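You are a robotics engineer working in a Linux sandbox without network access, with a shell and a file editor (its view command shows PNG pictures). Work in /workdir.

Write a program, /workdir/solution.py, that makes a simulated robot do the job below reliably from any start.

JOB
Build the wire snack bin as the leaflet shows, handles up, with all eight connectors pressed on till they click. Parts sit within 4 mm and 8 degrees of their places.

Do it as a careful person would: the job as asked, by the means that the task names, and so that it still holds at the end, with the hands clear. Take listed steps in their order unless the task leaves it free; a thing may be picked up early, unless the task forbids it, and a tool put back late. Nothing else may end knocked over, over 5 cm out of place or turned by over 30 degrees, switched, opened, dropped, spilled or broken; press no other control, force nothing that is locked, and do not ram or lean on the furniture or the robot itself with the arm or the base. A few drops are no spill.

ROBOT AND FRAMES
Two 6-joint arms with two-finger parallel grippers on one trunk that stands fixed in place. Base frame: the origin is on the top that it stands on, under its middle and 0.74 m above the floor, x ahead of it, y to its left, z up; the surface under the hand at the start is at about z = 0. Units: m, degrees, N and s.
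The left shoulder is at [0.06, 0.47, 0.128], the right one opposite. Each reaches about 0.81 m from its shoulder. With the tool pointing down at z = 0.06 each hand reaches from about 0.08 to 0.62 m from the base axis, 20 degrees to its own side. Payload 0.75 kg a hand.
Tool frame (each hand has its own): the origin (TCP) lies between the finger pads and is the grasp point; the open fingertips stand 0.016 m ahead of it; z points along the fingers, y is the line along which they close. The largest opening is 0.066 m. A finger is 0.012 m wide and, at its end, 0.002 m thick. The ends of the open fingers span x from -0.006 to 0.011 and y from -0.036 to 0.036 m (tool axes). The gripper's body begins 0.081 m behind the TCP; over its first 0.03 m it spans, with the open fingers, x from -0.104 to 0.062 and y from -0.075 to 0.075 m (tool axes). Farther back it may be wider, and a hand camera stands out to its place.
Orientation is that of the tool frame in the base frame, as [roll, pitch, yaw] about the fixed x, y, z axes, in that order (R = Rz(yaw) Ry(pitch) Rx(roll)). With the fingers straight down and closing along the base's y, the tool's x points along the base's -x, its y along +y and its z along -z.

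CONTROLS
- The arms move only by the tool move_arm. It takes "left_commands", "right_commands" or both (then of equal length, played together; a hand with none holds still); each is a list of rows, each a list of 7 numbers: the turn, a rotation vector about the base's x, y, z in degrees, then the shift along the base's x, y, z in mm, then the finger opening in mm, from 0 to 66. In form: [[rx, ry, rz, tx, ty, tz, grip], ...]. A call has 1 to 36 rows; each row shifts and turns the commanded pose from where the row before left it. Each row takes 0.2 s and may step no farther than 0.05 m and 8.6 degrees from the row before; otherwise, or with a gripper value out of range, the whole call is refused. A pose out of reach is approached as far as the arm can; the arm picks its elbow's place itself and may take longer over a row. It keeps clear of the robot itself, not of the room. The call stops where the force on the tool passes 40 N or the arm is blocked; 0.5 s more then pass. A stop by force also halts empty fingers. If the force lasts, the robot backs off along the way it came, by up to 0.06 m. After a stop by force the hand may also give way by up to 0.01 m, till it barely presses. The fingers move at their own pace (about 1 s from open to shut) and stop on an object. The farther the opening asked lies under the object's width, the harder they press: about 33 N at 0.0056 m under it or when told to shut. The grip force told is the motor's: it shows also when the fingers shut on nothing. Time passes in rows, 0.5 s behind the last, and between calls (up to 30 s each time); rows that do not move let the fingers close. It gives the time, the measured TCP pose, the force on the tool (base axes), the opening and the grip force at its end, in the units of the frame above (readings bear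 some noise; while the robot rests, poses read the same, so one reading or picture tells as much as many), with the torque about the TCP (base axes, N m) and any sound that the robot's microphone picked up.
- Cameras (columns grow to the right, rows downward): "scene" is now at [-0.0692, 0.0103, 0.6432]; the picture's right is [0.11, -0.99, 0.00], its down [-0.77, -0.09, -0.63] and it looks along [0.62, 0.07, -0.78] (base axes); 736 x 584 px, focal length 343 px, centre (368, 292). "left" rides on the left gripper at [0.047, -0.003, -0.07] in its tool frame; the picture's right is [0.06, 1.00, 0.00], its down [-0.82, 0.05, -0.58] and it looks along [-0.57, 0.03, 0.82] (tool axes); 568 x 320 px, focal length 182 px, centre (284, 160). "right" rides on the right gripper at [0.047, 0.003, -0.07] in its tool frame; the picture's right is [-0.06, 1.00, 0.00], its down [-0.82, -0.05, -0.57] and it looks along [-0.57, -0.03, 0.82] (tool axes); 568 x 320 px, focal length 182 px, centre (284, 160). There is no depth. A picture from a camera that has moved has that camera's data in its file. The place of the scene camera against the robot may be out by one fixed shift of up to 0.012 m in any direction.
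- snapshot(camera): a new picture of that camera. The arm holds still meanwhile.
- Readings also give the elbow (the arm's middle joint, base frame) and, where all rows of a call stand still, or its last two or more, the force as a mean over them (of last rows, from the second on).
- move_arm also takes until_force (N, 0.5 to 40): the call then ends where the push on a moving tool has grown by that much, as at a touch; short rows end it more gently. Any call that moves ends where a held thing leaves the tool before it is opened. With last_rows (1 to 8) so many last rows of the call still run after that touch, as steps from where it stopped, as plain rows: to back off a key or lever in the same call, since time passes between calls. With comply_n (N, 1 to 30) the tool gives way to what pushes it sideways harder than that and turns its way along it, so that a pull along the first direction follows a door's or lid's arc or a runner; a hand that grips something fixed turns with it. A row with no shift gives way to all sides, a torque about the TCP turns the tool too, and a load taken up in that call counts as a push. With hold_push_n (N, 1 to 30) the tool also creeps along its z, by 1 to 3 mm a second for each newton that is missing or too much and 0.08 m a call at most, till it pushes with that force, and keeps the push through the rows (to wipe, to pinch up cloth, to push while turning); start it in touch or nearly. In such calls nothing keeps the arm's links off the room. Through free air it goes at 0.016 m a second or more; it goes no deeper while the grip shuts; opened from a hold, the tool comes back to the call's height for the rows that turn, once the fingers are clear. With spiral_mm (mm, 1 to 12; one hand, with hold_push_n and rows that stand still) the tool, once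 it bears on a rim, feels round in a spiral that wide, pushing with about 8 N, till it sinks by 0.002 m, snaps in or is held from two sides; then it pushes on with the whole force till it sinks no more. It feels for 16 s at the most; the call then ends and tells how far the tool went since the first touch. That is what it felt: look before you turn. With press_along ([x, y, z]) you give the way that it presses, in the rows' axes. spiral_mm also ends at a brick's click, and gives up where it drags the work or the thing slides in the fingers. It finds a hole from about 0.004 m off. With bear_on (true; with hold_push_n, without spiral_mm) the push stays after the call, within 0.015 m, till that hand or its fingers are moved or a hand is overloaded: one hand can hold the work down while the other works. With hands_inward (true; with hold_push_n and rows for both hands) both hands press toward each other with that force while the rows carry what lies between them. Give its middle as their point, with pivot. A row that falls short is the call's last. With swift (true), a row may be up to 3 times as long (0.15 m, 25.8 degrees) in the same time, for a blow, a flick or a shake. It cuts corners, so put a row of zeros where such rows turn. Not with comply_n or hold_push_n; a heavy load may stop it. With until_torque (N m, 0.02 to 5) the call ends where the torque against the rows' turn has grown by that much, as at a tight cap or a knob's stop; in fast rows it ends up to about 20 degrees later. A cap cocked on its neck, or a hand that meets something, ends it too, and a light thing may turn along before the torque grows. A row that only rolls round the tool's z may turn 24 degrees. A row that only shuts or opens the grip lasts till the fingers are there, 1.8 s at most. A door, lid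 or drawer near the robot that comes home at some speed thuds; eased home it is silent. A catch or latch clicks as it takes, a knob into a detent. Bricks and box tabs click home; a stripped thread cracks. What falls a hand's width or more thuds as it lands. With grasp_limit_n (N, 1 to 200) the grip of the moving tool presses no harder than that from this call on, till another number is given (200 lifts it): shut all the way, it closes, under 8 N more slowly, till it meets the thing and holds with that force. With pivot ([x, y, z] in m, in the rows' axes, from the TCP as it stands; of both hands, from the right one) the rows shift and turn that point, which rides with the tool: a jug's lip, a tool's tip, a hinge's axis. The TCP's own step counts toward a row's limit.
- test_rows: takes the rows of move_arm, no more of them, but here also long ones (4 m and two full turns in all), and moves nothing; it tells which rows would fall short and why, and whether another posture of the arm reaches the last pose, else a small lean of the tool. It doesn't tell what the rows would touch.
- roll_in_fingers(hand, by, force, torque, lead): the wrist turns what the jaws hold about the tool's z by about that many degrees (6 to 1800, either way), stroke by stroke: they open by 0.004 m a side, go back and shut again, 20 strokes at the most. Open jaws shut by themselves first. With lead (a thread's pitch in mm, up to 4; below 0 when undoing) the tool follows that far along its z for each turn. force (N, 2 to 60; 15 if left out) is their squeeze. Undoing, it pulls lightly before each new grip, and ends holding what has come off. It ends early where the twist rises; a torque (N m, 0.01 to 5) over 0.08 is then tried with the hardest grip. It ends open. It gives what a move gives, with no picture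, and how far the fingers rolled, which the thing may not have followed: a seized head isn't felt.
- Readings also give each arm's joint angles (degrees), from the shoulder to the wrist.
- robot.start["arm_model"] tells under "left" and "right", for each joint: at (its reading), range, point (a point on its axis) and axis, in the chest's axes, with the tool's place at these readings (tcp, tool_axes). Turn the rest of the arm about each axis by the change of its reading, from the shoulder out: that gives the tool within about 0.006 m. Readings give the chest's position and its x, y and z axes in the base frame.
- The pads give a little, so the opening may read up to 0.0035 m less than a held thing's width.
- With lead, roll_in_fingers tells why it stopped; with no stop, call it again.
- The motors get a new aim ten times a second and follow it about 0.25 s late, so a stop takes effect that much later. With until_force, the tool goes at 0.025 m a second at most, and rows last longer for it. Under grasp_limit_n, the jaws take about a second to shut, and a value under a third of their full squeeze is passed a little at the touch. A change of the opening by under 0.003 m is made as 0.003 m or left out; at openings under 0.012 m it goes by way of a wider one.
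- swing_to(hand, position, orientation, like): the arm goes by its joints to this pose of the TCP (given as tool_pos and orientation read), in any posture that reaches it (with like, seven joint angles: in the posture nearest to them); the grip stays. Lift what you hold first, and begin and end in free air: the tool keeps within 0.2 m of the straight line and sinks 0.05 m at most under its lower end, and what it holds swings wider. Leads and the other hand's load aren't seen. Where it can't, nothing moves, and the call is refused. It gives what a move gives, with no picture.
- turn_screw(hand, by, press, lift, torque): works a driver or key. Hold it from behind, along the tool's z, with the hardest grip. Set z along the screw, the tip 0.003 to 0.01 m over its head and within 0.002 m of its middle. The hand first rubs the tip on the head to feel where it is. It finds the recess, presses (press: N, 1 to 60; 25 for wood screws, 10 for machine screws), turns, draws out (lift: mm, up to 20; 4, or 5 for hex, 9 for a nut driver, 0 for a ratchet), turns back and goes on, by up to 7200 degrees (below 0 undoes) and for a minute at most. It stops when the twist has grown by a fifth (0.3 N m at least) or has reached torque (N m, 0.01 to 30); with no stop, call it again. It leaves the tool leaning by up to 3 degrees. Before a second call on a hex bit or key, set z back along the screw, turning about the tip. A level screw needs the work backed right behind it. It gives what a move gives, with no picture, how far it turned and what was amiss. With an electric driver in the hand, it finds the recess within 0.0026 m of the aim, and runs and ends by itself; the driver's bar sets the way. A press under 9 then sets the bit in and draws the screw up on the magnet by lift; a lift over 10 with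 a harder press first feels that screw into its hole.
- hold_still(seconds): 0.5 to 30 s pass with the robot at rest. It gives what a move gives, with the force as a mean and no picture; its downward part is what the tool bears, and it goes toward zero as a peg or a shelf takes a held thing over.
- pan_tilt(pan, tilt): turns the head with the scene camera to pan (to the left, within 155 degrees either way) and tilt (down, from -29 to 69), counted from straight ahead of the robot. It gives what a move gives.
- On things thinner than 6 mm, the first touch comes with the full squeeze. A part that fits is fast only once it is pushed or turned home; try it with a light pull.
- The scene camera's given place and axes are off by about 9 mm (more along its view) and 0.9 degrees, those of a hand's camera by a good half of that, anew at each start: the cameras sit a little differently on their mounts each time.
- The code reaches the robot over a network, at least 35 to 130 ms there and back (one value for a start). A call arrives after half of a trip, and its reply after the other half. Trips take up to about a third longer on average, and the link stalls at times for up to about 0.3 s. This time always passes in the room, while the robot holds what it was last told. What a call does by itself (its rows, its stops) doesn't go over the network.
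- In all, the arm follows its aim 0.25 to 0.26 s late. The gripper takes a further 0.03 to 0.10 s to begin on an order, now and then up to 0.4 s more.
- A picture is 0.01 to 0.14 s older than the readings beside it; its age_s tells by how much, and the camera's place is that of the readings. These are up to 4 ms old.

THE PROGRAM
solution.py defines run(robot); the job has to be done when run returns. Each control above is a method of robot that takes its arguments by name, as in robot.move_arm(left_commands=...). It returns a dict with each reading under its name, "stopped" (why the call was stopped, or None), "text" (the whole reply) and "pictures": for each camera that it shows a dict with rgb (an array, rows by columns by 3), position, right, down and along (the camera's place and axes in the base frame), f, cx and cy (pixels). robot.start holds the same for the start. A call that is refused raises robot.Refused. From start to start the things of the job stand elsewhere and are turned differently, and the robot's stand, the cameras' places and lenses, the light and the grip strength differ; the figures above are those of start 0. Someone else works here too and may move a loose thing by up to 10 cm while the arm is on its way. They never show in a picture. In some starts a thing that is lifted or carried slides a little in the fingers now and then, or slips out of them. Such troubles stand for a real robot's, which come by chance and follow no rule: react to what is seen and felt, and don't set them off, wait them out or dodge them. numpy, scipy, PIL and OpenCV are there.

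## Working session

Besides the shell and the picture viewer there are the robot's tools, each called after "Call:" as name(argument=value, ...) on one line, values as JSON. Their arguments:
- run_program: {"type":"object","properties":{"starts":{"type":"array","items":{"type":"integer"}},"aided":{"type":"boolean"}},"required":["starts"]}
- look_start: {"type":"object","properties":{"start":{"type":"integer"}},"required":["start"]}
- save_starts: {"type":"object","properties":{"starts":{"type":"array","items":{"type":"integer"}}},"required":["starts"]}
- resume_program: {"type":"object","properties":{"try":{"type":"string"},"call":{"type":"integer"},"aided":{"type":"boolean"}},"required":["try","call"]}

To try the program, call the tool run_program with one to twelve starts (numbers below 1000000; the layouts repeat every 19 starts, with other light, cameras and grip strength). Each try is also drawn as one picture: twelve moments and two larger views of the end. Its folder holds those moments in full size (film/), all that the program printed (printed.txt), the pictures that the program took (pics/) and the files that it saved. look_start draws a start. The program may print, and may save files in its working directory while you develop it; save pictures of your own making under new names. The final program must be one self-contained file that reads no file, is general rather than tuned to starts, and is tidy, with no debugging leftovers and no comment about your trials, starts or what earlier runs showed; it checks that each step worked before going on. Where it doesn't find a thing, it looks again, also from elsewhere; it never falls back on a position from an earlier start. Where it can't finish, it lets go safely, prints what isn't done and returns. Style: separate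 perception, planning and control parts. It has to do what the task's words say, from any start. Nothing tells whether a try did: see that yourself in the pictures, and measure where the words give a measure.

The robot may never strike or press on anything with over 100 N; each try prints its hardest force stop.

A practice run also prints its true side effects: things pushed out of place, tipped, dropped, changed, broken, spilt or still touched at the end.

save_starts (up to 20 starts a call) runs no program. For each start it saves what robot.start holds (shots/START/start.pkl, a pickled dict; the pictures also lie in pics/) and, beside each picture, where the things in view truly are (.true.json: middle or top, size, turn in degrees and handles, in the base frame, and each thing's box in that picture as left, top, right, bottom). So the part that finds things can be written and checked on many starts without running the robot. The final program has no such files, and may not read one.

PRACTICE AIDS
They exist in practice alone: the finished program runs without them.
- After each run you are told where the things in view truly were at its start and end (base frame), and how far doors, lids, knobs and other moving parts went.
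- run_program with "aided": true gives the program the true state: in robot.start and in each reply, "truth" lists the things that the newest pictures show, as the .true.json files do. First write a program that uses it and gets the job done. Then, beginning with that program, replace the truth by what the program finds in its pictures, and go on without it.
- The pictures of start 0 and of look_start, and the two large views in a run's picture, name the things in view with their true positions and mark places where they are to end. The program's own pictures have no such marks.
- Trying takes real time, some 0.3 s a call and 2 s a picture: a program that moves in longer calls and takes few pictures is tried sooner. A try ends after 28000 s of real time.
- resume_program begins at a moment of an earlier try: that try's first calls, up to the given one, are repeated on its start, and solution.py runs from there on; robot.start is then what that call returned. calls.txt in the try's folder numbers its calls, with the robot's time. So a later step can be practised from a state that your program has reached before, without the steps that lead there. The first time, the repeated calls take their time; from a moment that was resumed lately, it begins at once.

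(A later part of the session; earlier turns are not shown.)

Call:
run_program(starts=[200,201,202,203,204,205,206,207,208,209,210,211], aided=false)

```text
start 200: the program ran to its end; ended at 1393 s after 831 calls; force stops 0; side effects: none; picture: runs/022_start200/film.png
truly, at the start (base frame, m): wire floor panel middle [0.608, -0.029, 0.008], turned 96.0 degrees; long wire panel middle [0.515, -0.396, 0.073], turned 156.0 degrees; short wire panel middle [0.534, -0.352, 0.062], turned 156.0 degrees; long wire panel middle [0.553, -0.308, 0.073], turned 156.0 degrees; short wire panel middle [0.572, -0.264, 0.062], turned 156.0 degrees; foot connector middle [0.39, 0.287, 0.018], turned -71.0 degrees; top connector middle [0.527, 0.277, 0.019], turned -74.0 degrees; foot connector middle [0.656, 0.359, 0.022], turned -4.0 degrees; top connector middle [0.519, 0.372, 0.019], turned 87.0 degrees; foot connector middle [0.633, 0.269, 0.022], turned 2.0 degrees; top connector middle [0.578, 0.369, 0.019], turned -153.0 degrees; foot connector middle [0.375, 0.388, 0.018], turned -166.0 degrees; top connector middle [0.468, 0.339, 0.019], turned 88.0 degrees; connector tray middle [0.567, 0.295, 0.006], turned 88.0 degrees; wire bin leaflet middle [0.213, -0.093, 0.133], turned 75.0 degrees; panel tray middle [0.543, -0.332, 0.011], turned 66.0 degrees
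truly, at the end (base frame, m): wire floor panel middle [0.513, 0.08, 0.008], turned 6.0 degrees; long wire panel middle [0.504, 0.154, 0.089], turned -174.0 degrees; short wire panel middle [0.403, 0.069, 0.078], turned -84.0 degrees; long wire panel middle [0.521, 0.006, 0.089], turned -174.0 degrees; short wire panel middle [0.622, 0.092, 0.078], turned -84.0 degrees; foot connector middle [0.63, 0.017, 0.024], turned -84.0 degrees; top connector middle [0.395, 0.143, 0.127], turned 5.0 degrees; foot connector middle [0.395, 0.143, 0.024], turned -174.0 degrees; top connector middle [0.631, 0.018, 0.127], turned 7.0 degrees; foot connector middle [0.411, -0.007, 0.024], turned -173.0 degrees; top connector middle [0.412, -0.005, 0.127], turned -83.0 degrees; foot connector middle [0.614, 0.166, 0.024], turned -174.0 degrees; top connector middle [0.614, 0.166, 0.127], turned 8.0 degrees; panel tray middle [0.543, -0.333, 0.011], turned 66.0 degrees; connector tray middle [0.567, 0.295, 0.006], turned 88.0 degrees
Setback: no top connector can be gripped
Setback: no top connector can be gripped
Setback: no top connector can be gripped
Setback: no top connector can be gripped
Setback: no top connector can be gripped
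The bin is built.

start 201: the program ran to its end; ended at 805 s after 506 calls; force stops 0; side effects: none; picture: runs/022_start201/film.png
truly, at the start (base frame, m): wire floor panel middle [0.483, 0.139, 0.008], turned 10.0 degrees; long wire panel middle [0.504, -0.268, 0.073], turned -167.0 degrees; short wire panel middle [0.493, -0.222, 0.062], turned -167.0 degrees; long wire panel middle [0.482, -0.174, 0.073], turned -167.0 degrees; short wire panel middle [0.471, -0.128, 0.062], turned -167.0 degrees; foot connector middle [0.564, 0.355, 0.022], turned 54.0 degrees; top connector middle [0.48, 0.353, 0.019], turned 90.0 degrees; foot connector middle [0.331, 0.343, 0.018], turned 129.0 degrees; top connector middle [0.326, 0.464, 0.015], turned -119.0 degrees; foot connector middle [0.627, 0.437, 0.022], turned -150.0 degrees; top connector middle [0.411, 0.403, 0.019], turned 171.0 degrees; foot connector middle [0.479, 0.405, 0.022], turned -173.0 degrees; top connector middle [0.417, 0.468, 0.019], turned 173.0 degrees; wire bin leaflet middle [0.187, 0.038, 0.133], turned 96.0 degrees; connector tray middle [0.514, 0.393, 0.006], turned 90.0 degrees; panel tray middle [0.488, -0.2, 0.011], turned 103.0 degrees
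truly, at the end (base frame, m): wire floor panel middle [0.422, 0.162, 0.008], turned 4.0 degrees; long wire panel middle [0.415, 0.237, 0.089], turned 4.0 degrees; short wire panel middle [0.312, 0.155, 0.078], turned -86.0 degrees; long wire panel middle [0.426, 0.088, 0.089], turned 4.0 degrees; short wire panel middle [0.531, 0.172, 0.078], turned -86.0 degrees; foot connector middle [0.317, 0.079, 0.024], turned 94.0 degrees; top connector middle [0.317, 0.08, 0.127], turned 94.0 degrees; foot connector middle [0.526, 0.246, 0.024], turned 93.0 degrees; top connector middle [0.525, 0.246, 0.127], turned 6.0 degrees; foot connector middle [0.306, 0.229, 0.024], turned 4.0 degrees; top connector middle [0.306, 0.229, 0.127], turned -85.0 degrees; foot connector middle [0.537, 0.096, 0.024], turned -85.0 degrees; top connector middle [0.536, 0.097, 0.127], turned -177.0 degrees; connector tray middle [0.514, 0.393, 0.006], turned 90.0 degrees; panel tray middle [0.488, -0.201, 0.011], turned 103.0 degrees
The bin is built.

start 202: the program ran to its end; ended at 800 s after 499 calls; force stops 0; side effects: none; picture: runs/022_start202/film.png
truly, at the start (base frame, m): wire floor panel middle [0.531, 0.077, 0.008], turned -104.0 degrees; long wire panel middle [0.548, -0.297, 0.073], turned -179.0 degrees; short wire panel middle [0.547, -0.249, 0.062], turned -179.0 degrees; long wire panel middle [0.546, -0.201, 0.073], turned -179.0 degrees; short wire panel middle [0.545, -0.153, 0.062], turned -179.0 degrees; foot connector middle [0.611, 0.358, 0.022], turned 57.0 degrees; top connector middle [0.438, 0.355, 0.019], turned 28.0 degrees; foot connector middle [0.61, 0.425, 0.022], turned 90.0 degrees; top connector middle [0.54, 0.459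, 0.019], turned 25.0 degrees; foot connector middle [0.54, 0.388, 0.022], turned -119.0 degrees; top connector middle [0.333, 0.427, 0.015], turned 100.0 degrees; foot connector middle [0.322, 0.359, 0.018], turned 130.0 degrees; top connector middle [0.448, 0.442, 0.019], turned -38.0 degrees; wire bin leaflet middle [0.203, 0.075, 0.133], turned 92.0 degrees; connector tray middle [0.51, 0.385, 0.006], turned 90.0 degrees; panel tray middle [0.546, -0.228, 0.011], turned 91.0 degrees
truly, at the end (base frame, m): wire floor panel middle [0.409, 0.143, 0.008], turned -87.0 degrees; long wire panel middle [0.484, 0.147, 0.089], turned -87.0 degrees; short wire panel middle [0.403, 0.252, 0.078], turned 3.0 degrees; long wire panel middle [0.334, 0.139, 0.089], turned -87.0 degrees; short wire panel middle [0.414, 0.033, 0.078], turned 3.0 degrees; foot connector middle [0.34, 0.029, 0.024], turned -87.0 degrees; top connector middle [0.489, 0.037, 0.127], turned 93.0 degrees; foot connector middle [0.478, 0.257, 0.024], turned 92.0 degrees; top connector middle [0.478, 0.257, 0.127], turned -177.0 degrees; foot connector middle [0.49, 0.037, 0.024], turned -177.0 degrees; top connector middle [0.328, 0.249, 0.127], turned 3.0 degrees; foot connector middle [0.328, 0.249, 0.024], turned 91.0 degrees; top connector middle [0.34, 0.029, 0.127], turned -177.0 degrees; connector tray middle [0.51, 0.385, 0.006], turned 90.0 degrees; panel tray middle [0.546, -0.228, 0.011], turned 91.0 degrees
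The bin is built.

start 203: the program ran to its end; ended at 827 s after 504 calls; force stops 0; side effects: none; picture: runs/022_start203/film.png
truly, at the start (base frame, m): wire floor panel middle [0.495, 0.082, 0.008], turned -153.0 degrees; long wire panel middle [0.519, -0.283, 0.073], turned -173.0 degrees; short wire panel middle [0.514, -0.236, 0.062], turned -173.0 degrees; long wire panel middle [0.508, -0.187, 0.073], turned -173.0 degrees; short wire panel middle [0.502, -0.14, 0.062], turned -173.0 degrees; foot connector middle [0.623, 0.412, 0.022], turned 64.0 degrees; top connector middle [0.335, 0.4, 0.015], turned -85.0 degrees; foot connector middle [0.502, 0.387, 0.022], turned 54.0 degrees; top connector middle [0.495, 0.458, 0.019], turned 94.0 degrees; foot connector middle [0.567, 0.383, 0.022], turned 94.0 degrees; top connector middle [0.42, 0.444, 0.019], turned -7.0 degrees; foot connector middle [0.32, 0.469, 0.018], turned 37.0 degrees; top connector middle [0.574, 0.487, 0.019], turned -144.0 degrees; connector tray middle [0.531, 0.421, 0.006], turned 94.0 degrees; panel tray middle [0.511, -0.214, 0.011], turned 97.0 degrees; wire bin leaflet middle [0.179, 0.004, 0.133], turned 95.0 degrees
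truly, at the end (base frame, m): wire floor panel middle [0.415, 0.185, 0.008], turned -174.0 degrees; long wire panel middle [0.406, 0.26, 0.089], turned 7.0 degrees; short wire panel middle [0.306, 0.173, 0.078], turned -83.0 degrees; long wire panel middle [0.424, 0.111, 0.089], turned 6.0 degrees; short wire panel middle [0.524, 0.197, 0.078], turned -83.0 degrees; foot connector middle [0.314, 0.098, 0.024], turned 96.0 degrees; top connector middle [0.516, 0.272, 0.127], turned 98.0 degrees; foot connector middle [0.297, 0.247, 0.024], turned -84.0 degrees; top connector middle [0.297, 0.247, 0.127], turned 96.0 degrees; foot connector middle [0.532, 0.123, 0.024], turned -175.0 degrees; top connector middle [0.315, 0.099, 0.127], turned -175.0 degrees; foot connector middle [0.516, 0.272, 0.024], turned 5.0 degrees; top connector middle [0.533, 0.123, 0.127], turned -85.0 degrees; connector tray middle [0.531, 0.421, 0.006], turned 94.0 degrees; panel tray middle [0.511, -0.215, 0.011], turned 97.0 degrees
The bin is built.

start 204: the program ran to its end; ended at 836 s after 503 calls; force stops 0; side effects: none; picture: runs/022_start204/film.png
truly, at the start (base frame, m): wire floor panel middle [0.48, 0.111, 0.008], turned 76.0 degrees; long wire panel middle [0.442, -0.294, 0.073], turned 158.0 degrees; short wire panel middle [0.46, -0.25, 0.062], turned 158.0 degrees; long wire panel middle [0.478, -0.205, 0.073], turned 158.0 degrees; short wire panel middle [0.496, -0.161, 0.062], turned 158.0 degrees; foot connector middle [0.61, 0.345, 0.022], turned 90.0 degrees; top connector middle [0.476, 0.345, 0.019], turned 90.0 degrees; foot connector middle [0.599, 0.414, 0.022], turned -148.0 degrees; top connector middle [0.451, 0.431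, 0.019], turned -27.0 degrees; foot connector middle [0.543, 0.345, 0.022], turned 90.0 degrees; top connector middle [0.409, 0.345, 0.019], turned 90.0 degrees; foot connector middle [0.534, 0.467, 0.022], turned 20.0 degrees; top connector middle [0.335, 0.405, 0.015], turned 18.0 degrees; wire bin leaflet middle [0.181, 0.075, 0.133], turned 92.0 degrees; panel tray middle [0.468, -0.23, 0.011], turned 68.0 degrees; connector tray middle [0.51, 0.385, 0.006], turned 90.0 degrees
truly, at the end (base frame, m): wire floor panel middle [0.421, 0.162, 0.008], turned 4.0 degrees; long wire panel middle [0.426, 0.088, 0.089], turned 4.0 degrees; short wire panel middle [0.53, 0.171, 0.078], turned -86.0 degrees; long wire panel middle [0.414, 0.237, 0.089], turned 4.0 degrees; short wire panel middle [0.311, 0.154, 0.078], turned -86.0 degrees; foot connector middle [0.317, 0.079, 0.024], turned -85.0 degrees; top connector middle [0.535, 0.097, 0.127], turned 95.0 degrees; foot connector middle [0.536, 0.095, 0.024], turned 93.0 degrees; top connector middle [0.316, 0.08, 0.127], turned 4.0 degrees; foot connector middle [0.525, 0.245, 0.024], turned -87.0 degrees; top connector middle [0.305, 0.229, 0.127], turned -175.0 degrees; foot connector middle [0.305, 0.229, 0.024], turned -176.0 degrees; top connector middle [0.524, 0.245, 0.127], turned 5.0 degrees; connector tray middle [0.51, 0.385, 0.006], turned 90.0 degrees; panel tray middle [0.468, -0.23, 0.011], turned 68.0 degrees
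The bin is built.

start 205: the program ran to its end; ended at 832 s after 505 calls; force stops 0; side effects: none; picture: runs/022_start205/film.png
truly, at the start (base frame, m): wire floor panel middle [0.489, 0.092, 0.008], turned 124.0 degrees; long wire panel middle [0.473, -0.289, 0.073], turned 166.0 degrees; short wire panel middle [0.484, -0.243, 0.062], turned 166.0 degrees; long wire panel middle [0.496, -0.196, 0.073], turned 166.0 degrees; short wire panel middle [0.508, -0.15, 0.062], turned 166.0 degrees; foot connector middle [0.61, 0.345, 0.022], turned 90.0 degrees; top connector middle [0.476, 0.345, 0.019], turned 90.0 degrees; foot connector middle [0.618, 0.462, 0.022], turned 154.0 degrees; top connector middle [0.485, 0.442, 0.019], turned -15.0 degrees; foot connector middle [0.543, 0.345, 0.022], turned 90.0 degrees; top connector middle [0.35, 0.381, 0.015], turned 94.0 degrees; foot connector middle [0.543, 0.425, 0.022], turned 90.0 degrees; top connector middle [0.421, 0.404, 0.019], turned 114.0 degrees; wire bin leaflet middle [0.183, 0.14, 0.133], turned 83.0 degrees; connector tray middle [0.51, 0.385, 0.006], turned 90.0 degrees; panel tray middle [0.489, -0.222, 0.011], turned 76.0 degrees
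truly, at the end (base frame, m): wire floor panel middle [0.445, 0.176, 0.008], turned 180.0 degrees; long wire panel middle [0.445, 0.102, 0.089], turned 0.0 degrees; short wire panel middle [0.335, 0.177, 0.078], turned 90.0 degrees; long wire panel middle [0.446, 0.251, 0.089], turned 0.0 degrees; short wire panel middle [0.555, 0.176, 0.078], turned -90.0 degrees; foot connector middle [0.335, 0.252, 0.024], turned 92.0 degrees; top connector middle [0.555, 0.102, 0.127], turned -178.0 degrees; foot connector middle [0.335, 0.102, 0.024], turned 88.0 degrees; top connector middle [0.336, 0.252, 0.127], turned -89.0 degrees; foot connector middle [0.555, 0.251, 0.024], turned 90.0 degrees; top connector middle [0.556, 0.25, 0.127], turned -91.0 degrees; foot connector middle [0.555, 0.101, 0.024], turned -91.0 degrees; top connector middle [0.335, 0.102, 0.127], turned 180.0 degrees; connector tray middle [0.51, 0.385, 0.006], turned 90.0 degrees; panel tray middle [0.489, -0.222, 0.011], turned 76.0 degrees; wire bin leaflet middle [0.183, 0.14, 0.133], turned 83.0 degrees
The bin is built.

start 206: the program ran to its end; ended at 783 s after 483 calls; force stops 0; side effects: none; picture: runs/022_start206/film.png
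truly, at the start (base frame, m): wire floor panel middle [0.485, 0.128, 0.008], turned -158.0 degrees; long wire panel middle [0.473, -0.25, 0.073], turned 175.0 degrees; short wire panel middle [0.477, -0.203, 0.062], turned 175.0 degrees; long wire panel middle [0.482, -0.155, 0.073], turned 175.0 degrees; short wire panel middle [0.486, -0.107, 0.062], turned 175.0 degrees; foot connector middle [0.496, 0.397, 0.022], turned 76.0 degrees; top connector middle [0.324, 0.383, 0.015], turned 144.0 degrees; foot connector middle [0.622, 0.463, 0.022], turned 89.0 degrees; top connector middle [0.326, 0.464, 0.015], turned 5.0 degrees; foot connector middle [0.553, 0.385, 0.022], turned 89.0 degrees; top connector middle [0.419, 0.388, 0.019], turned 89.0 degrees; foot connector middle [0.624, 0.384, 0.022], turned 84.0 degrees; top connector middle [0.454, 0.495, 0.019], turned 45.0 degrees; connector tray middle [0.521, 0.426, 0.006], turned 89.0 degrees; panel tray middle [0.479, -0.181, 0.011], turned 85.0 degrees; wire bin leaflet middle [0.18, 0.097, 0.133], turned 86.0 degrees
truly, at the end (base frame, m): wire floor panel middle [0.444, 0.205, 0.008], turned -179.0 degrees; long wire panel middle [0.443, 0.28, 0.089], turned 2.0 degrees; short wire panel middle [0.335, 0.203, 0.078], turned -89.0 degrees; long wire panel middle [0.446, 0.13, 0.089], turned 1.0 degrees; short wire panel middle [0.554, 0.208, 0.078], turned -89.0 degrees; foot connector middle [0.333, 0.277, 0.024], turned -89.0 degrees; top connector middle [0.333, 0.277, 0.127], turned -179.0 degrees; foot connector middle [0.553, 0.282, 0.024], turned 0.0 degrees; top connector middle [0.553, 0.283, 0.127], turned 1.0 degrees; foot connector middle [0.336, 0.127, 0.024], turned -178.0 degrees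; top connector middle [0.337, 0.128, 0.127], turned -179.0 degrees; foot connector middle [0.556, 0.132, 0.024], turned 91.0 degrees; top connector middle [0.557, 0.134, 0.127], turned 93.0 degrees; connector tray middle [0.521, 0.426, 0.006], turned 89.0 degrees; panel tray middle [0.479, -0.181, 0.011], turned 85.0 degrees
The bin is built.

start 207: the program ran to its end; ended at 823 s after 515 calls; force stops 0; side effects: none; picture: runs/022_start207/film.png
truly, at the start (base frame, m): wire floor panel middle [0.489, 0.073, 0.008], turned 65.0 degrees; long wire panel middle [0.51, -0.298, 0.073], turned 170.0 degrees; short wire panel middle [0.518, -0.251, 0.062], turned 170.0 degrees; long wire panel middle [0.526, -0.203, 0.073], turned 170.0 degrees; short wire panel middle [0.535, -0.156, 0.062], turned 170.0 degrees; foot connector middle [0.617, 0.38, 0.022], turned 89.0 degrees; top connector middle [0.483, 0.383, 0.019], turned 89.0 degrees; foot connector middle [0.632, 0.478, 0.022], turned 145.0 degrees; top connector middle [0.493, 0.499, 0.019], turned 8.0 degrees; foot connector middle [0.55, 0.381, 0.022], turned 89.0 degrees; top connector middle [0.34, 0.44, 0.015], turned 146.0 degrees; foot connector middle [0.552, 0.461, 0.022], turned 89.0 degrees; top connector middle [0.414, 0.422, 0.019], turned 93.0 degrees; wire bin leaflet middle [0.195, 0.023, 0.133], turned 85.0 degrees; connector tray middle [0.518, 0.422, 0.006], turned 89.0 degrees
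truly, at the end (base frame, m): wire floor panel middle [0.409, 0.173, 0.008], turned 86.0 degrees; long wire panel middle [0.334, 0.179, 0.089], turned -95.0 degrees; short wire panel middle [0.417, 0.283, 0.078], turned -4.0 degrees; long wire panel middle [0.483, 0.168, 0.089], turned -94.0 degrees; short wire panel middle [0.4, 0.064, 0.078], turned -4.0 degrees; foot connector middle [0.343, 0.288, 0.024], turned 87.0 degrees; top connector middle [0.491, 0.278, 0.127], turned 86.0 degrees; foot connector middle [0.326, 0.069, 0.024], turned -4.0 degrees; top connector middle [0.474, 0.058, 0.127], turned -5.0 degrees; foot connector middle [0.492, 0.277, 0.024], turned 175.0 degrees; top connector middle [0.342, 0.289, 0.127], turned 177.0 degrees; foot connector middle [0.475, 0.057, 0.024], turned 86.0 degrees; top connector middle [0.325, 0.07, 0.127], turned -94.0 degrees; connector tray middle [0.518, 0.422, 0.006], turned 89.0 degrees; panel tray middle [0.522, -0.229, 0.011], turned 80.0 degrees
The bin is built.

start 208: the program ran to its end; ended at 798 s after 505 calls; force stops 0; side effects: none; picture: runs/022_start208/film.png
truly, at the start (base frame, m): wire floor panel middle [0.523, 0.146, 0.008], turned 9.0 degrees; long wire panel middle [0.509, -0.26, 0.073], turned -167.0 degrees; short wire panel middle [0.499, -0.214, 0.062], turned -167.0 degrees; long wire panel middle [0.488, -0.167, 0.073], turned -167.0 degrees; short wire panel middle [0.478, -0.12, 0.062], turned -167.0 degrees; foot connector middle [0.61, 0.345, 0.022], turned 90.0 degrees; top connector middle [0.408, 0.354, 0.019], turned 88.0 degrees; foot connector middle [0.61, 0.425, 0.022], turned 90.0 degrees; top connector middle [0.341, 0.348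, 0.015], turned 150.0 degrees; foot connector middle [0.486, 0.34, 0.022], turned -163.0 degrees; top connector middle [0.403, 0.45, 0.019], turned -19.0 degrees; foot connector middle [0.547, 0.4, 0.022], turned -24.0 degrees; top connector middle [0.33, 0.421, 0.015], turned -45.0 degrees; wire bin leaflet middle [0.178, 0.118, 0.133], turned 85.0 degrees; panel tray middle [0.494, -0.193, 0.011], turned 103.0 degrees; connector tray middle [0.51, 0.385, 0.006], turned 90.0 degrees
truly, at the end (base frame, m): wire floor panel middle [0.435, 0.176, 0.008], turned 2.0 degrees; long wire panel middle [0.431, 0.251, 0.089], turned 3.0 degrees; short wire panel middle [0.325, 0.172, 0.078], turned 92.0 degrees; long wire panel middle [0.438, 0.102, 0.089], turned 3.0 degrees; short wire panel middle [0.545, 0.182, 0.078], turned -88.0 degrees; foot connector middle [0.329, 0.097, 0.024], turned 2.0 degrees; top connector middle [0.548, 0.107, 0.127], turned 92.0 degrees; foot connector middle [0.322, 0.246, 0.024], turned -89.0 degrees; top connector middle [0.322, 0.246, 0.127], turned 92.0 degrees; foot connector middle [0.549, 0.106, 0.024], turned -179.0 degrees; top connector middle [0.328, 0.098, 0.127], turned 93.0 degrees; foot connector middle [0.542, 0.256, 0.024], turned 94.0 degrees; top connector middle [0.541, 0.256, 0.127], turned -177.0 degrees; connector tray middle [0.51, 0.385, 0.006], turned 90.0 degrees; panel tray middle [0.494, -0.193, 0.011], turned 103.0 degrees
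The bin is built.

start 209: the program ran to its end; ended at 809 s after 526 calls; force stops 0; side effects: none; picture: runs/022_start209/film.png
truly, at the start (base frame, m): wire floor panel middle [0.518, 0.068, 0.008], turned -168.0 degrees; long wire panel middle [0.519, -0.265, 0.073], turned 173.0 degrees; short wire panel middle [0.525, -0.217, 0.062], turned 173.0 degrees; long wire panel middle [0.53, -0.169, 0.073], turned 173.0 degrees; short wire panel middle [0.536, -0.122, 0.062], turned 173.0 degrees; foot connector middle [0.619, 0.372, 0.022], turned 92.0 degrees; top connector middle [0.324, 0.387, 0.015], turned -87.0 degrees; foot connector middle [0.615, 0.452, 0.022], turned 92.0 degrees; top connector middle [0.485, 0.43, 0.019], turned 70.0 degrees; foot connector middle [0.474, 0.362, 0.022], turned -59.0 degrees; top connector middle [0.334, 0.455, 0.015], turned 159.0 degrees; foot connector middle [0.546, 0.404, 0.022], turned 14.0 degrees; top connector middle [0.481, 0.473, 0.019], turned -105.0 degrees; wire bin leaflet middle [0.187, 0.121, 0.133], turned 94.0 degrees; panel tray middle [0.527, -0.196, 0.011], turned 83.0 degrees; connector tray middle [0.517, 0.408, 0.006], turned 92.0 degrees
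truly, at the end (base frame, m): wire floor panel middle [0.422, 0.18, 0.008], turned -178.0 degrees; long wire panel middle [0.42, 0.254, 0.089], turned 2.0 degrees; short wire panel middle [0.312, 0.177, 0.078], turned 91.0 degrees; long wire panel middle [0.424, 0.105, 0.089], turned 2.0 degrees; short wire panel middle [0.532, 0.183, 0.078], turned -88.0 degrees; foot connector middle [0.53, 0.258, 0.024], turned 92.0 degrees; top connector middle [0.31, 0.251, 0.127], turned 3.0 degrees; foot connector middle [0.31, 0.251, 0.024], turned -86.0 degrees; top connector middle [0.534, 0.108, 0.127], turned 91.0 degrees; foot connector middle [0.315, 0.101, 0.024], turned -88.0 degrees; top connector middle [0.53, 0.258, 0.127], turned 89.0 degrees; foot connector middle [0.534, 0.108, 0.024], turned 1.0 degrees; top connector middle [0.314, 0.101, 0.127], turned -88.0 degrees; connector tray middle [0.517, 0.408, 0.006], turned 92.0 degrees; panel tray middle [0.527, -0.196, 0.011], turned 83.0 degrees
The bin is built.

start 210: the program ran to its end; ended at 863 s after 510 calls; force stops 0; side effects: none; picture: runs/022_start210/film.png
truly, at the start (base frame, m): wire floor panel middle [0.505, 0.113, 0.008], turned 126.0 degrees; long wire panel middle [0.486, -0.285, 0.073], turned 173.0 degrees; short wire panel middle [0.492, -0.238, 0.062], turned 173.0 degrees; long wire panel middle [0.498, -0.19, 0.073], turned 173.0 degrees; short wire panel middle [0.504, -0.142, 0.062], turned 173.0 degrees; foot connector middle [0.623, 0.412, 0.022], turned 108.0 degrees; top connector middle [0.322, 0.375, 0.015], turned 3.0 degrees; foot connector middle [0.614, 0.479, 0.022], turned -125.0 degrees; top connector middle [0.494, 0.486, 0.019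], turned -48.0 degrees; foot connector middle [0.557, 0.386, 0.022], turned 93.0 degrees; top connector middle [0.337, 0.457, 0.015], turned -149.0 degrees; foot connector middle [0.554, 0.466, 0.022], turned 93.0 degrees; top connector middle [0.42, 0.459, 0.019], turned 93.0 degrees; connector tray middle [0.523, 0.424, 0.006], turned 93.0 degrees; panel tray middle [0.495, -0.216, 0.011], turned 83.0 degrees; wire bin leaflet middle [0.191, 0.087, 0.133], turned 87.0 degrees
truly, at the end (base frame, m): wire floor panel middle [0.409, 0.165, 0.008], turned 91.0 degrees; long wire panel middle [0.484, 0.167, 0.089], turned -89.0 degrees; short wire panel middle [0.406, 0.275, 0.078], turned 2.0 degrees; long wire panel middle [0.335, 0.164, 0.089], turned -89.0 degrees; short wire panel middle [0.412, 0.055, 0.078], turned 1.0 degrees; foot connector middle [0.482, 0.277, 0.024], turned -1.0 degrees; top connector middle [0.332, 0.274, 0.127], turned 91.0 degrees; foot connector middle [0.487, 0.057, 0.024], turned 92.0 degrees; top connector middle [0.486, 0.057, 0.127], turned 2.0 degrees; foot connector middle [0.332, 0.273, 0.024], turned -180.0 degrees; top connector middle [0.481, 0.277, 0.127], turned 92.0 degrees; foot connector middle [0.337, 0.053, 0.024], turned 2.0 degrees; top connector middle [0.337, 0.054, 0.127], turned 91.0 degrees; connector tray middle [0.523, 0.424, 0.006], turned 93.0 degrees; panel tray middle [0.495, -0.216, 0.011], turned 83.0 degrees
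The bin is built.

start 211: the program ran to its end; ended at 796 s after 504 calls; force stops 0; side effects: none; picture: runs/022_start211/film.png
truly, at the start (base frame, m): wire floor panel middle [0.483, 0.066, 0.008], turned 174.0 degrees; long wire panel middle [0.476, -0.3, 0.073], turned 161.0 degrees; short wire panel middle [0.491, -0.255, 0.062], turned 161.0 degrees; long wire panel middle [0.506, -0.209, 0.073], turned 161.0 degrees; short wire panel middle [0.521, -0.164, 0.062], turned 161.0 degrees; foot connector middle [0.602, 0.451, 0.022], turned -53.0 degrees; top connector middle [0.485, 0.367, 0.019], turned 135.0 degrees; foot connector middle [0.56, 0.357, 0.022], turned -2.0 degrees; top connector middle [0.49, 0.467, 0.019], turned -84.0 degrees; foot connector middle [0.329, 0.371, 0.018], turned -67.0 degrees; top connector middle [0.409, 0.345, 0.019], turned 90.0 degrees; foot connector middle [0.543, 0.425, 0.022], turned 90.0 degrees; top connector middle [0.324, 0.443, 0.015], turned 53.0 degrees; wire bin leaflet middle [0.194, 0.048, 0.133], turned 91.0 degrees; panel tray middle [0.498, -0.234, 0.011], turned 71.0 degrees; connector tray middle [0.51, 0.385, 0.006], turned 90.0 degrees
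truly, at the end (base frame, m): wire floor panel middle [0.398, 0.137, 0.008], turned 94.0 degrees; long wire panel middle [0.324, 0.132, 0.089], turned -86.0 degrees; short wire panel middle [0.406, 0.027, 0.078], turned 4.0 degrees; long wire panel middle [0.473, 0.143, 0.089], turned -86.0 degrees; short wire panel middle [0.39, 0.247, 0.078], turned 4.0 degrees; foot connector middle [0.331, 0.021, 0.024], turned -176.0 degrees; top connector middle [0.48, 0.033, 0.127], turned -177.0 degrees; foot connector middle [0.316, 0.241, 0.024], turned -86.0 degrees; top connector middle [0.316, 0.241, 0.127], turned 5.0 degrees; foot connector middle [0.465, 0.252, 0.024], turned 93.0 degrees; top connector middle [0.332, 0.022, 0.127], turned 94.0 degrees; foot connector middle [0.481, 0.032, 0.024], turned 93.0 degrees; top connector middle [0.465, 0.252, 0.127], turned -177.0 degrees; connector tray middle [0.51, 0.385, 0.006], turned 90.0 degrees; panel tray middle [0.498, -0.234, 0.011], turned 71.0 degrees
The bin is built.
```

```bash
cd /workdir; cmp solution.py sol_022.py && echo same; wc -l solution.py; ls runs | tail -15; ls runs/022_start200; cat runs/022_start200/printed.txt | head -40
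```

```text
same
2516 solution.py
021_start97
021_start98
021_start99
022_start200
022_start201
022_start202
022_start203
022_start204
022_start205
022_start206
022_start207
022_start208
022_start209
022_start210
022_start211
calls.txt
film
film.png
pics
printed.txt
solution.py
Setback: no top connector can be gripped
Setback: no top connector can be gripped
Setback: no top connector can be gripped
Setback: no top connector can be gripped
Setback: no top connector can be gripped
The bin is built.
```

View /workdir/runs/022_start200/film.png

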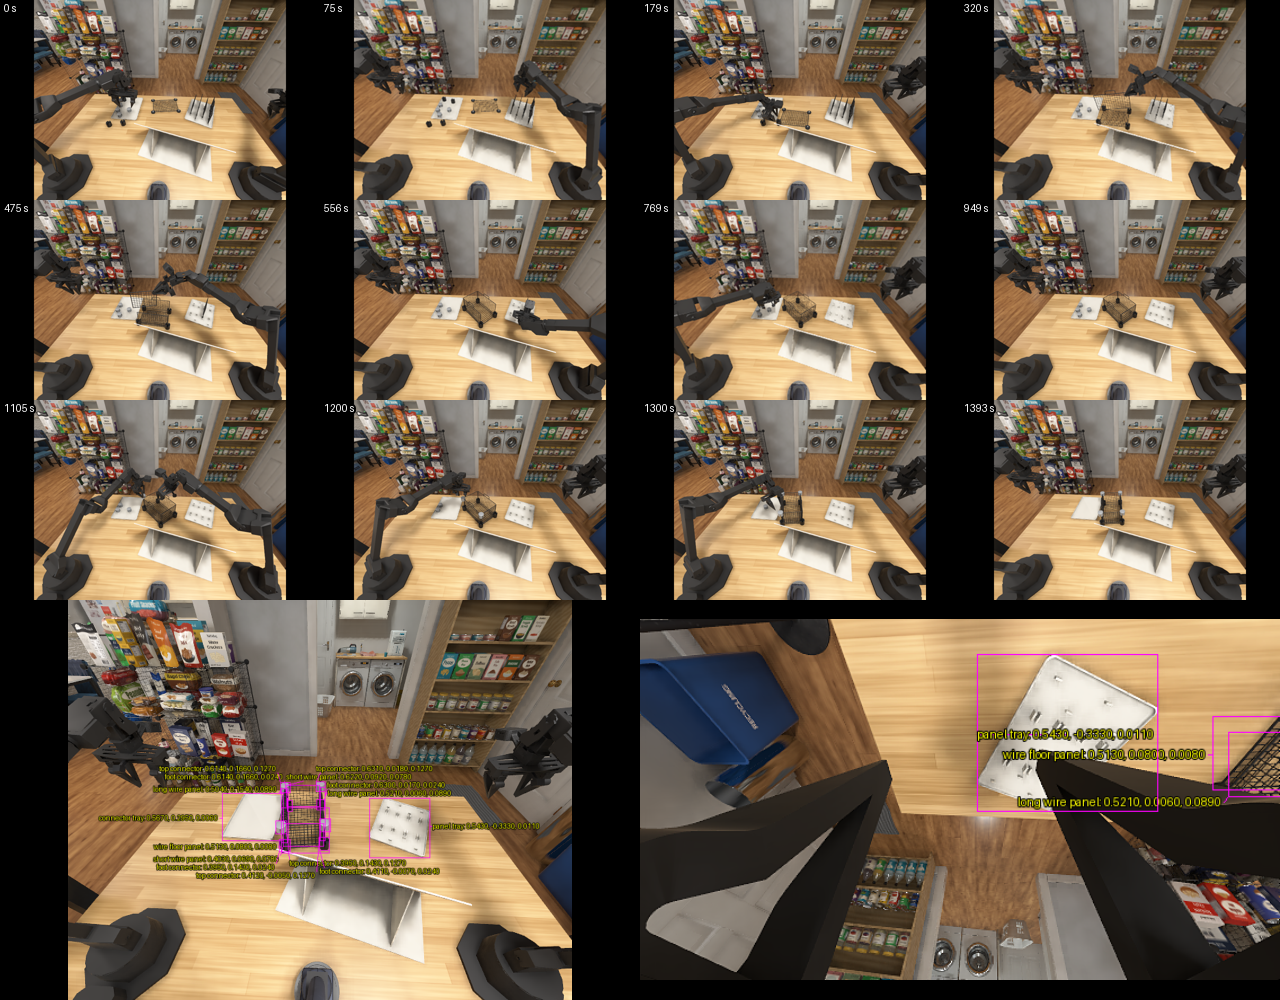

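```bash
cd /workdir; grep -n "no top connector can be gripped" -B70 -A30 solution.py | head -220
```

```text
(no output)
```

```bash
cd /workdir; grep -n "can be gripped" src/*; wc -l src/*; grep -n "^class \|^def \|    def " solution.py | sed -n 1,260p
```

```text
src/70_job.py:303:        raise Trouble("no %s can be gripped" % kind.name)
    18 src/00_head.py
   122 src/10_geometry.py
   147 src/20_arm.py
   118 src/25_parts.py
   216 src/30_vision.py
    48 src/32_fingers.py
    45 src/33_plan.py
    52 src/34_floor.py
   119 src/36_connectors.py
    73 src/37_panels.py
    71 src/40_calibration.py
   196 src/45_eyes.py
   503 src/50_planning.py
   164 src/60_control.py
   600 src/70_job.py
  2492 total
29:def turn(axis, angle):
41:def rotation(vector):
45:def rotvec(R):
49:def pose(R=np.eye(3), t=(0, 0, 0)):
56:def flat(x, y, yaw, z=0.0):
61:def shift(x=0.0, y=0.0, z=0.0):
65:def inv(T):
69:def place(T, points):
74:def yaw_of(T):
78:def lean_of(T):
82:def levelled(T, z=0.0):
86:def wrap(angle, period=2 * np.pi):
90:def gap(A, B):
96:def near(A, B, degrees, millimetres):
101:def nudged(T, step):
105:def norm(v):
109:def grid(*axes):
114:def span(reach, step):
118:def leeway(turns, shifts, axes=np.eye(3)):
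125:def about(information, lever):
132:def scatter(T, information, count):
138:def pointing(heading, tilt):
143:class Arm:
153:    def __init__(self, start, side):
171:    def read_tool(self, reply):
176:    def read_joints(self, reply):
185:    def chain(self, q):
200:    def solve(self, T, near=None):
221:    def jacobian(self, q, point):
226:    def gravity(self, q):
237:    def _bent(self, q, errors):
242:    def _footing(self, errors):
246:    def tool(self, q, errors=None):
251:    def mount(self, errors=None):
255:    def note_mount(self, tool, camera):
261:    def camera(self, told, errors=None):
265:    def joints(self, T, near=None):
273:class Mast:
278:    def __init__(self):
281:    def camera(self, told, errors=None):
285:def camera_pose(picture):
307:class Kind:
320:    def thickness(self):
324:    def opening(self):
328:    def backed(self):
333:    def turns(self):
346:def seat_of(kind, index):
354:def nearest_seat(part):
360:def resting(kind, spots, headings, tip):
366:def inward(seat, across, along=0.0):
374:class Part:
380:    def middle(self):
384:    def tip(self):
401:def both_fingers(rows, opening):
420:class View:
423:    def __init__(self, picture, name):
433:    def eye(self):
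436:    def project(self, points):
441:    def shows(self, pixels):
448:def sample(image, pixels):
457:def marks(points, along, outward, kind):
464:def line(a, b, kind, outward=(0, 0, 0), step=0.005):
471:def spokes(count):
476:def rim(eye, centre, radius, height, kind, count=40):
484:def carried(T, model):
489:def outlined(view, shape, T):
494:def profiles(view, model, offsets):
505:    def beside(image, rows, distance):
530:def strength(response):
534:def follow_marks(view, model, reach):
546:def pixel_slopes(view, points, centre, across):
554:def search(views, shape, guess, prior, reach=16):
577:class Match:
584:    def merit(self):
588:def match(views, shape, guess, prior, reaches, start=None, noise=0.4):
610:def best_match(views, shape, guess, prior, reaches, starts):
616:def match_mesh(views, shape, guess, prior, cell):
634:def match_fingers(view, mount, opening):
646:def hide_hull(view, points):
654:def hide_fingers(view, tool, opening):
659:def hide_balls(view, centres, radii):
668:def hide_part(view, kind, T):
678:class PlanView:
681:    def __init__(self, view, centre, reach, half, z, cell):
689:    def seek(self, image, pattern, yaws):
705:def find_rectangle(view, size, centre, reach, yaws, sides=4):
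713:    def pattern(local):
728:def floor_shape(eye, feet=(), mesh=True):
748:def behind(eye, points, centre, height):
755:def floor_pattern(local):
763:def seek_floor(view, centre, reach, yaws):
772:def match_floor(view, guess, prior, feet):
779:def connector_outline(kind, eye):
797:def slot_edges(kind, eye):
813:def connector_shape(kind, eye):
819:def slot_yaw(views, kind, T):
835:def seek_connectors(views, spots, shapes):
863:def connector_kind(views, T):
875:def right_way_round(views, kind, T):
887:def match_connector(views, kind, guess, prior, tries=0, enough=0.6):
900:def facing(kind, eye):
905:def panel_outline(kind, eye):
919:def panel_shape(kind, eye, mesh=True):
937:def match_panel(views, kind, guess, prior):
943:def match_racked(views, kind, guess, prior, starts):
951:def rack_fits(views, kind, guess, askew):
964:def seek_panels(views, rack, kinds, askew):
975:class Calibration:
982:    def __init__(self, rigs):
989:    def _weight(self, found):
993:    def add_fingers(self, name, mount, found):
997:    def add_floor(self, name, view, found, moved):
1011:    def _split(self, values):
1015:    def _accept(self, values, cost):
1021:    def _fit(self, sightings, stands):
1027:        def misses(values):
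1048:class Eyes:
1054:    def __init__(self, robot, hands, room):
1060:    def snap(self, name):
1066:    def posed(self, view):
1077:    def sight_fingers(self, view):
1084:    def sight_fixtures(self, view):
1094:    def _like_before(self, T):
1101:    def past_parts(self, view, skip=None):
1112:    def sight_floor(self, whole, rough=False):
1136:    def sight_connectors(self, views):
1149:    def sight_stray(self, views, kind, centre):
1164:    def sight_connector(self, view, part):
1171:    def sight_held_connector(self, view):
1182:    def sight_panels(self, views, askew):
1190:    def sight_panel(self, views, part):
1198:    def sight_held_panel(self, views, hand):
1208:    def sight_wall(self, views, part):
1221:    def sight_seated(self, views, part):
1232:    def sight_lean(self, views, corners):
1253:def block(T, size, rounding=0.0):
1258:def part_blocks(kind, T):
1265:def part_balls(kind, T):
1275:def hand_balls(opening, load=None):
1281:def gripping_balls(kind):
1286:def arm_balls(arm, q, hand):
1298:class Obstacles:
1303:    def clearance(self, centres, radii):
1321:class Room:
1324:    def __init__(self):
1332:    def surveyed(self):
1335:    def fitted(self, kind):
1338:    def bare_seats(self):
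1343:    def at_hand(self, kind):
1346:    def missing(self, kind):
1350:    def walls_at(self, corner):
1353:    def grounded(self, spots):
1359:    def tray_spots(self):
1365:    def stray_spots(self, centre):
1372:    def fixtures(self):
1378:    def around_bin(self, skip=()):
1382:    def bin(self, floor, skip=()):
1388:    def blocks(self, skip=()):
1392:def strain(arm, poses, hand, obstacles, least=0.002, roomy=0.012):
1405:def route(arm, start, goal, hand, obstacles, margin=0.02):
1409:    def asides(q):
1414:    def stepped(vias):
1432:def bearing(arm, points):
1437:def viewpoints(arm, target, distances, rolls):
1448:class Wish:
1456:def fresh_view(arm, target, wish, hand, obstacles, taken):
1474:def connector_grips(kind, step=7.5):
1483:def twist(q):
1488:def plan_connector(arm, parts, seat, room, other):
1510:def plan_righting(arm, part, room, other):
1519:    def costs(poses):
1544:def easiest_turn(arm, load, seat, obstacles):
1556:def hover_of(kind):
1561:def panel_grips(kind, alongs, heading, tilts):
1567:def placing_grips(kind):
1574:class Relay:
1581:def panel_strain(arm, panels, grips, obstacles):
1588:def plan_panel(giver, taker, parts, seat, room):
1618:def centred(kind, held):
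1626:def stands_in_feet(wall):
1632:def top_entry(room, corner, trust):
1642:def footprint(floors):
1647:def grips_on(kind, coarse=False):
1659:def free_grips(kind, index):
1672:def fitting_costs(arm, floors, room, seats):
1685:def site_cost(arm, floors, room):
1693:def plan_hold(arm, parts, way, room, other):
1711:def clear_way(around, start, move, extent, needed):
1722:def plan_drag(arm, room, other):
1756:class Trouble(Exception):
1760:class OutOfReach(Trouble):
1764:class Hand:
1776:    def __init__(self, robot, side):
1787:    def _note(self, reply):
1795:    def tool(self):
1799:    def sag(self):
1803:    def borne(self):
1808:    def holds(self):
1813:    def balls(self):
1816:    def send(self, aims, **options):
1840:    def follow(self, path, **options):
1851:    def glide(self, target, step=0.01, **options):
1860:    def miss(self, target, point):
1865:    def nudge(self, target, point, weights):
1878:    def tare(self):
1882:    def push(self, point):
1907:    def relax(self):
1912:    def grip(self, opening):
1928:class Builder:
1931:    def __init__(self, robot):
1944:    def other(self, hand):
1947:    def other_balls(self, hand):
1951:    def obstacles(self, hand):
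1957:    def travel(self, hand, q, margin=0.025):
1958:        def way():
1971:    def reach(self, hand, T):
1977:    def park(self, hand):
1981:    def settle(self, hand, target, point, drops, weights=FINE_WEIGHTS):
1988:    def raise_hands(self):
1996:    def survey(self):
2014:    def look_over_table(self):
2025:    def look(self, hand, target, wish, taken):
2036:    def calibrate(self, hand):
2048:    def find_floor(self, *hands):
2057:    def find_connectors(self):
2066:    def find_panels(self):
2077:    def watch(self, kind, seat, taken):
2082:    def view_bin(self, *views):
2091:    def take(self, hand, part, grip, fitted=False):
2111:    def lift(self, hand, height):
2116:    def let_go(self, hand):
2124:    def lower(self, hand, seat, entry, lowest):
2134:    def sink(self, hand, seat, entry, lowest):
2149:    def set_down(self, hand, spot):
2155:    def put_back(self, hand):
2168:    def find_stray(self, kind, centres):
2179:    def retrieve(self, kind):
2201:    def fetch_connector(self, kind, seat):
2221:    def fetch_panel(self, kind, seat):
2241:    def hand_over(self, giver):
2254:    def line_up(self, index, taken, trust):
2278:    def bring_in(self, index):
2292:    def square(self, seat):
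2303:    def find_in_seat(self, kind, index):
2315:    def grip_again(self, parts):
2324:    def reseat(self, part, seat):
2338:    def fit_connector(self, kind, corner, part):
2358:    def fit_panel(self, kind, index, part):
2371:    def fit(self, kind, index, part=None):
2390:    def straighten(self, wall, index):
2397:    def take_fitted(self, part, grip):
2407:    def right_wall(self, corners, lean, press):
2415:    def true_up(self):
2434:    def drag_floor(self):
2450:    def next_seat(self):
2467:    def clear_hands(self):
2483:    def finish_begun(self):
2490:    def build(self):
2507:def run(robot):
```

```bash
cd /workdir; awk 'NR>=470 && NR<=680' runs/022_start200/calls.txt | cut -c1-170
```

```text
470 790.6 s snapshot
471 794.5 s move_arm
472 794.6 s snapshot
473 799.0 s move_arm
474 799.1 s snapshot
475 803.6 s move_arm
476 803.7 s snapshot
477 806.2 s move_arm
478 806.3 s snapshot
479 810.4 s move_arm
480 810.5 s snapshot
481 814.7 s move_arm
482 814.8 s snapshot
483 819.2 s move_arm
484 819.3 s snapshot
485 821.8 s move_arm
486 821.9 s snapshot
487 826.0 s move_arm
488 826.1 s snapshot
489 830.1 s move_arm
490 830.3 s snapshot
491 834.7 s move_arm
492 834.8 s snapshot
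493 837.3 s move_arm
494 837.5 s snapshot
495 841.4 s move_arm
496 841.5 s snapshot
497 845.8 s move_arm
498 845.9 s snapshot
499 850.4 s move_arm
500 850.5 s snapshot
501 853.0 s move_arm
502 853.1 s snapshot
503 857.2 s move_arm
504 857.3 s snapshot
505 862.9 s move_arm
506 863.0 s snapshot
507 867.5 s move_arm
508 867.6 s snapshot
509 871.7 s move_arm
510 874.2 s move_arm
511 874.3 s snapshot
512 876.8 s move_arm
513 876.9 s snapshot
514 880.8 s move_arm
515 880.9 s snapshot
516 885.0 s move_arm
517 885.1 s snapshot
518 889.6 s move_arm
519 889.7 s snapshot
520 892.2 s move_arm
521 892.3 s snapshot
522 896.4 s move_arm
523 896.5 s snapshot
524 900.4 s move_arm
525 900.5 s snapshot
526 904.9 s move_arm
527 905.0 s snapshot
528 907.5 s move_arm
529 907.7 s snapshot
530 912.0 s move_arm
531 912.1 s snapshot
532 916.1 s move_arm
533 916.2 s snapshot
534 920.7 s move_arm
535 920.8 s snapshot
536 923.3 s move_arm
537 923.4 s snapshot
538 927.3 s move_arm
539 927.4 s snapshot
540 931.5 s move_arm
541 931.6 s snapshot
542 936.0 s move_arm
543 936.2 s snapshot
544 938.7 s move_arm
545 938.8 s snapshot
546 942.7 s move_arm
547 942.8 s snapshot
548 948.4 s move_arm
549 948.5 s snapshot
550 952.9 s move_arm
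551 953.0 s snapshot
552 957.2 s move_arm
553 959.6 s move_arm
554 959.8 s snapshot
555 962.0 s move_arm
556 962.2 s snapshot
557 966.0 s move_arm
558 966.2 s snapshot
559 970.1 s move_arm
560 970.2 s snapshot
561 974.6 s move_arm
562 974.8 s snapshot
563 977.3 s move_arm
564 977.4 s snapshot
565 981.5 s move_arm
566 981.7 s snapshot
567 985.2 s move_arm
568 985.4 s snapshot
569 989.8 s move_arm
570 989.9 s snapshot
571 992.4 s move_arm
572 992.5 s snapshot
573 996.4 s move_arm
574 996.5 s snapshot
575 1000.3 s move_arm
576 1000.4 s snapshot
577 1004.8 s move_arm
578 1004.9 s snapshot
579 1007.4 s move_arm
580 1007.5 s snapshot
581 1011.6 s move_arm
582 1011.8 s snapshot
583 1015.6 s move_arm
584 1015.7 s snapshot
585 1020.2 s move_arm
586 1020.3 s snapshot
587 1022.8 s move_arm
588 1022.9 s snapshot
589 1027.0 s move_arm
590 1027.1 s snapshot
591 1032.8 s move_arm
592 1033.1 s snapshot
593 1037.5 s move_arm
594 1037.6 s snapshot
595 1041.7 s move_arm
596 1044.2 s move_arm
597 1044.3 s snapshot
598 1046.8 s move_arm
599 1046.9 s snapshot
600 1050.8 s move_arm
601 1050.9 s snapshot
602 1054.6 s move_arm
603 1054.8 s snapshot
604 1059.2 s move_arm
605 1059.3 s snapshot
606 1061.8 s move_arm
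607 1061.9 s snapshot
608 1066.0 s move_arm
609 1066.1 s snapshot
610 1069.9 s move_arm
611 1070.2 s snapshot
612 1074.6 s move_arm
613 1074.8 s snapshot
614 1077.2 s move_arm
615 1077.4 s snapshot
616 1081.2 s move_arm
617 1081.4 s snapshot
618 1088.7 s move_arm
619 1088.8 s snapshot
620 1090.2 s move_arm
621 1091.6 s move_arm
622 1092.4 s move_arm
623 1093.3 s move_arm
624 1094.3 s move_arm
625 1096.2 s move_arm
626 1100.6 s move_arm
627 1104.7 s move_arm
628 1104.8 s snapshot
629 1104.9 s snapshot
630 1105.1 s snapshot
631 1107.0 s move_arm
632 1107.9 s move_arm
633 1108.7 s move_arm
634 1109.6 s move_arm
635 1110.5 s move_arm
636 1111.3 s move_arm
637 1112.2 s move_arm
638 1113.0 s move_arm
639 1113.8 s move_arm
640 1114.8 s move_arm
641 1115.6 s move_arm
642 1116.5 s move_arm
643 1117.3 s move_arm
644 1118.1 s move_arm
645 1122.9 s move_arm
646 1123.7 s move_arm
647 1124.6 s move_arm
648 1125.4 s move_arm
649 1126.2 s move_arm
650 1127.1 s move_arm
651 1128.1 s move_arm
652 1129.8 s move_arm
653 1133.6 s move_arm
654 1137.4 s move_arm
655 1137.5 s snapshot
656 1138.9 s move_arm
657 1140.4 s move_arm
658 1141.3 s move_arm
659 1142.1 s move_arm
660 1143.3 s move_arm
661 1145.2 s move_arm
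662 1152.4 s move_arm
663 1155.7 s move_arm
664 1155.8 s snapshot
665 1156.0 s snapshot
666 1156.1 s snapshot
667 1158.0 s move_arm
668 1158.9 s move_arm
669 1159.7 s move_arm
670 1160.7 s move_arm
671 1161.6 s move_arm
672 1162.4 s move_arm
673 1163.2 s move_arm
674 1164.1 s move_arm
675 1164.9 s move_arm
676 1165.8 s move_arm
677 1166.6 s move_arm
678 1167.6 s move_arm
679 1168.9 s move_arm
680 1173.0 s move_arm
```

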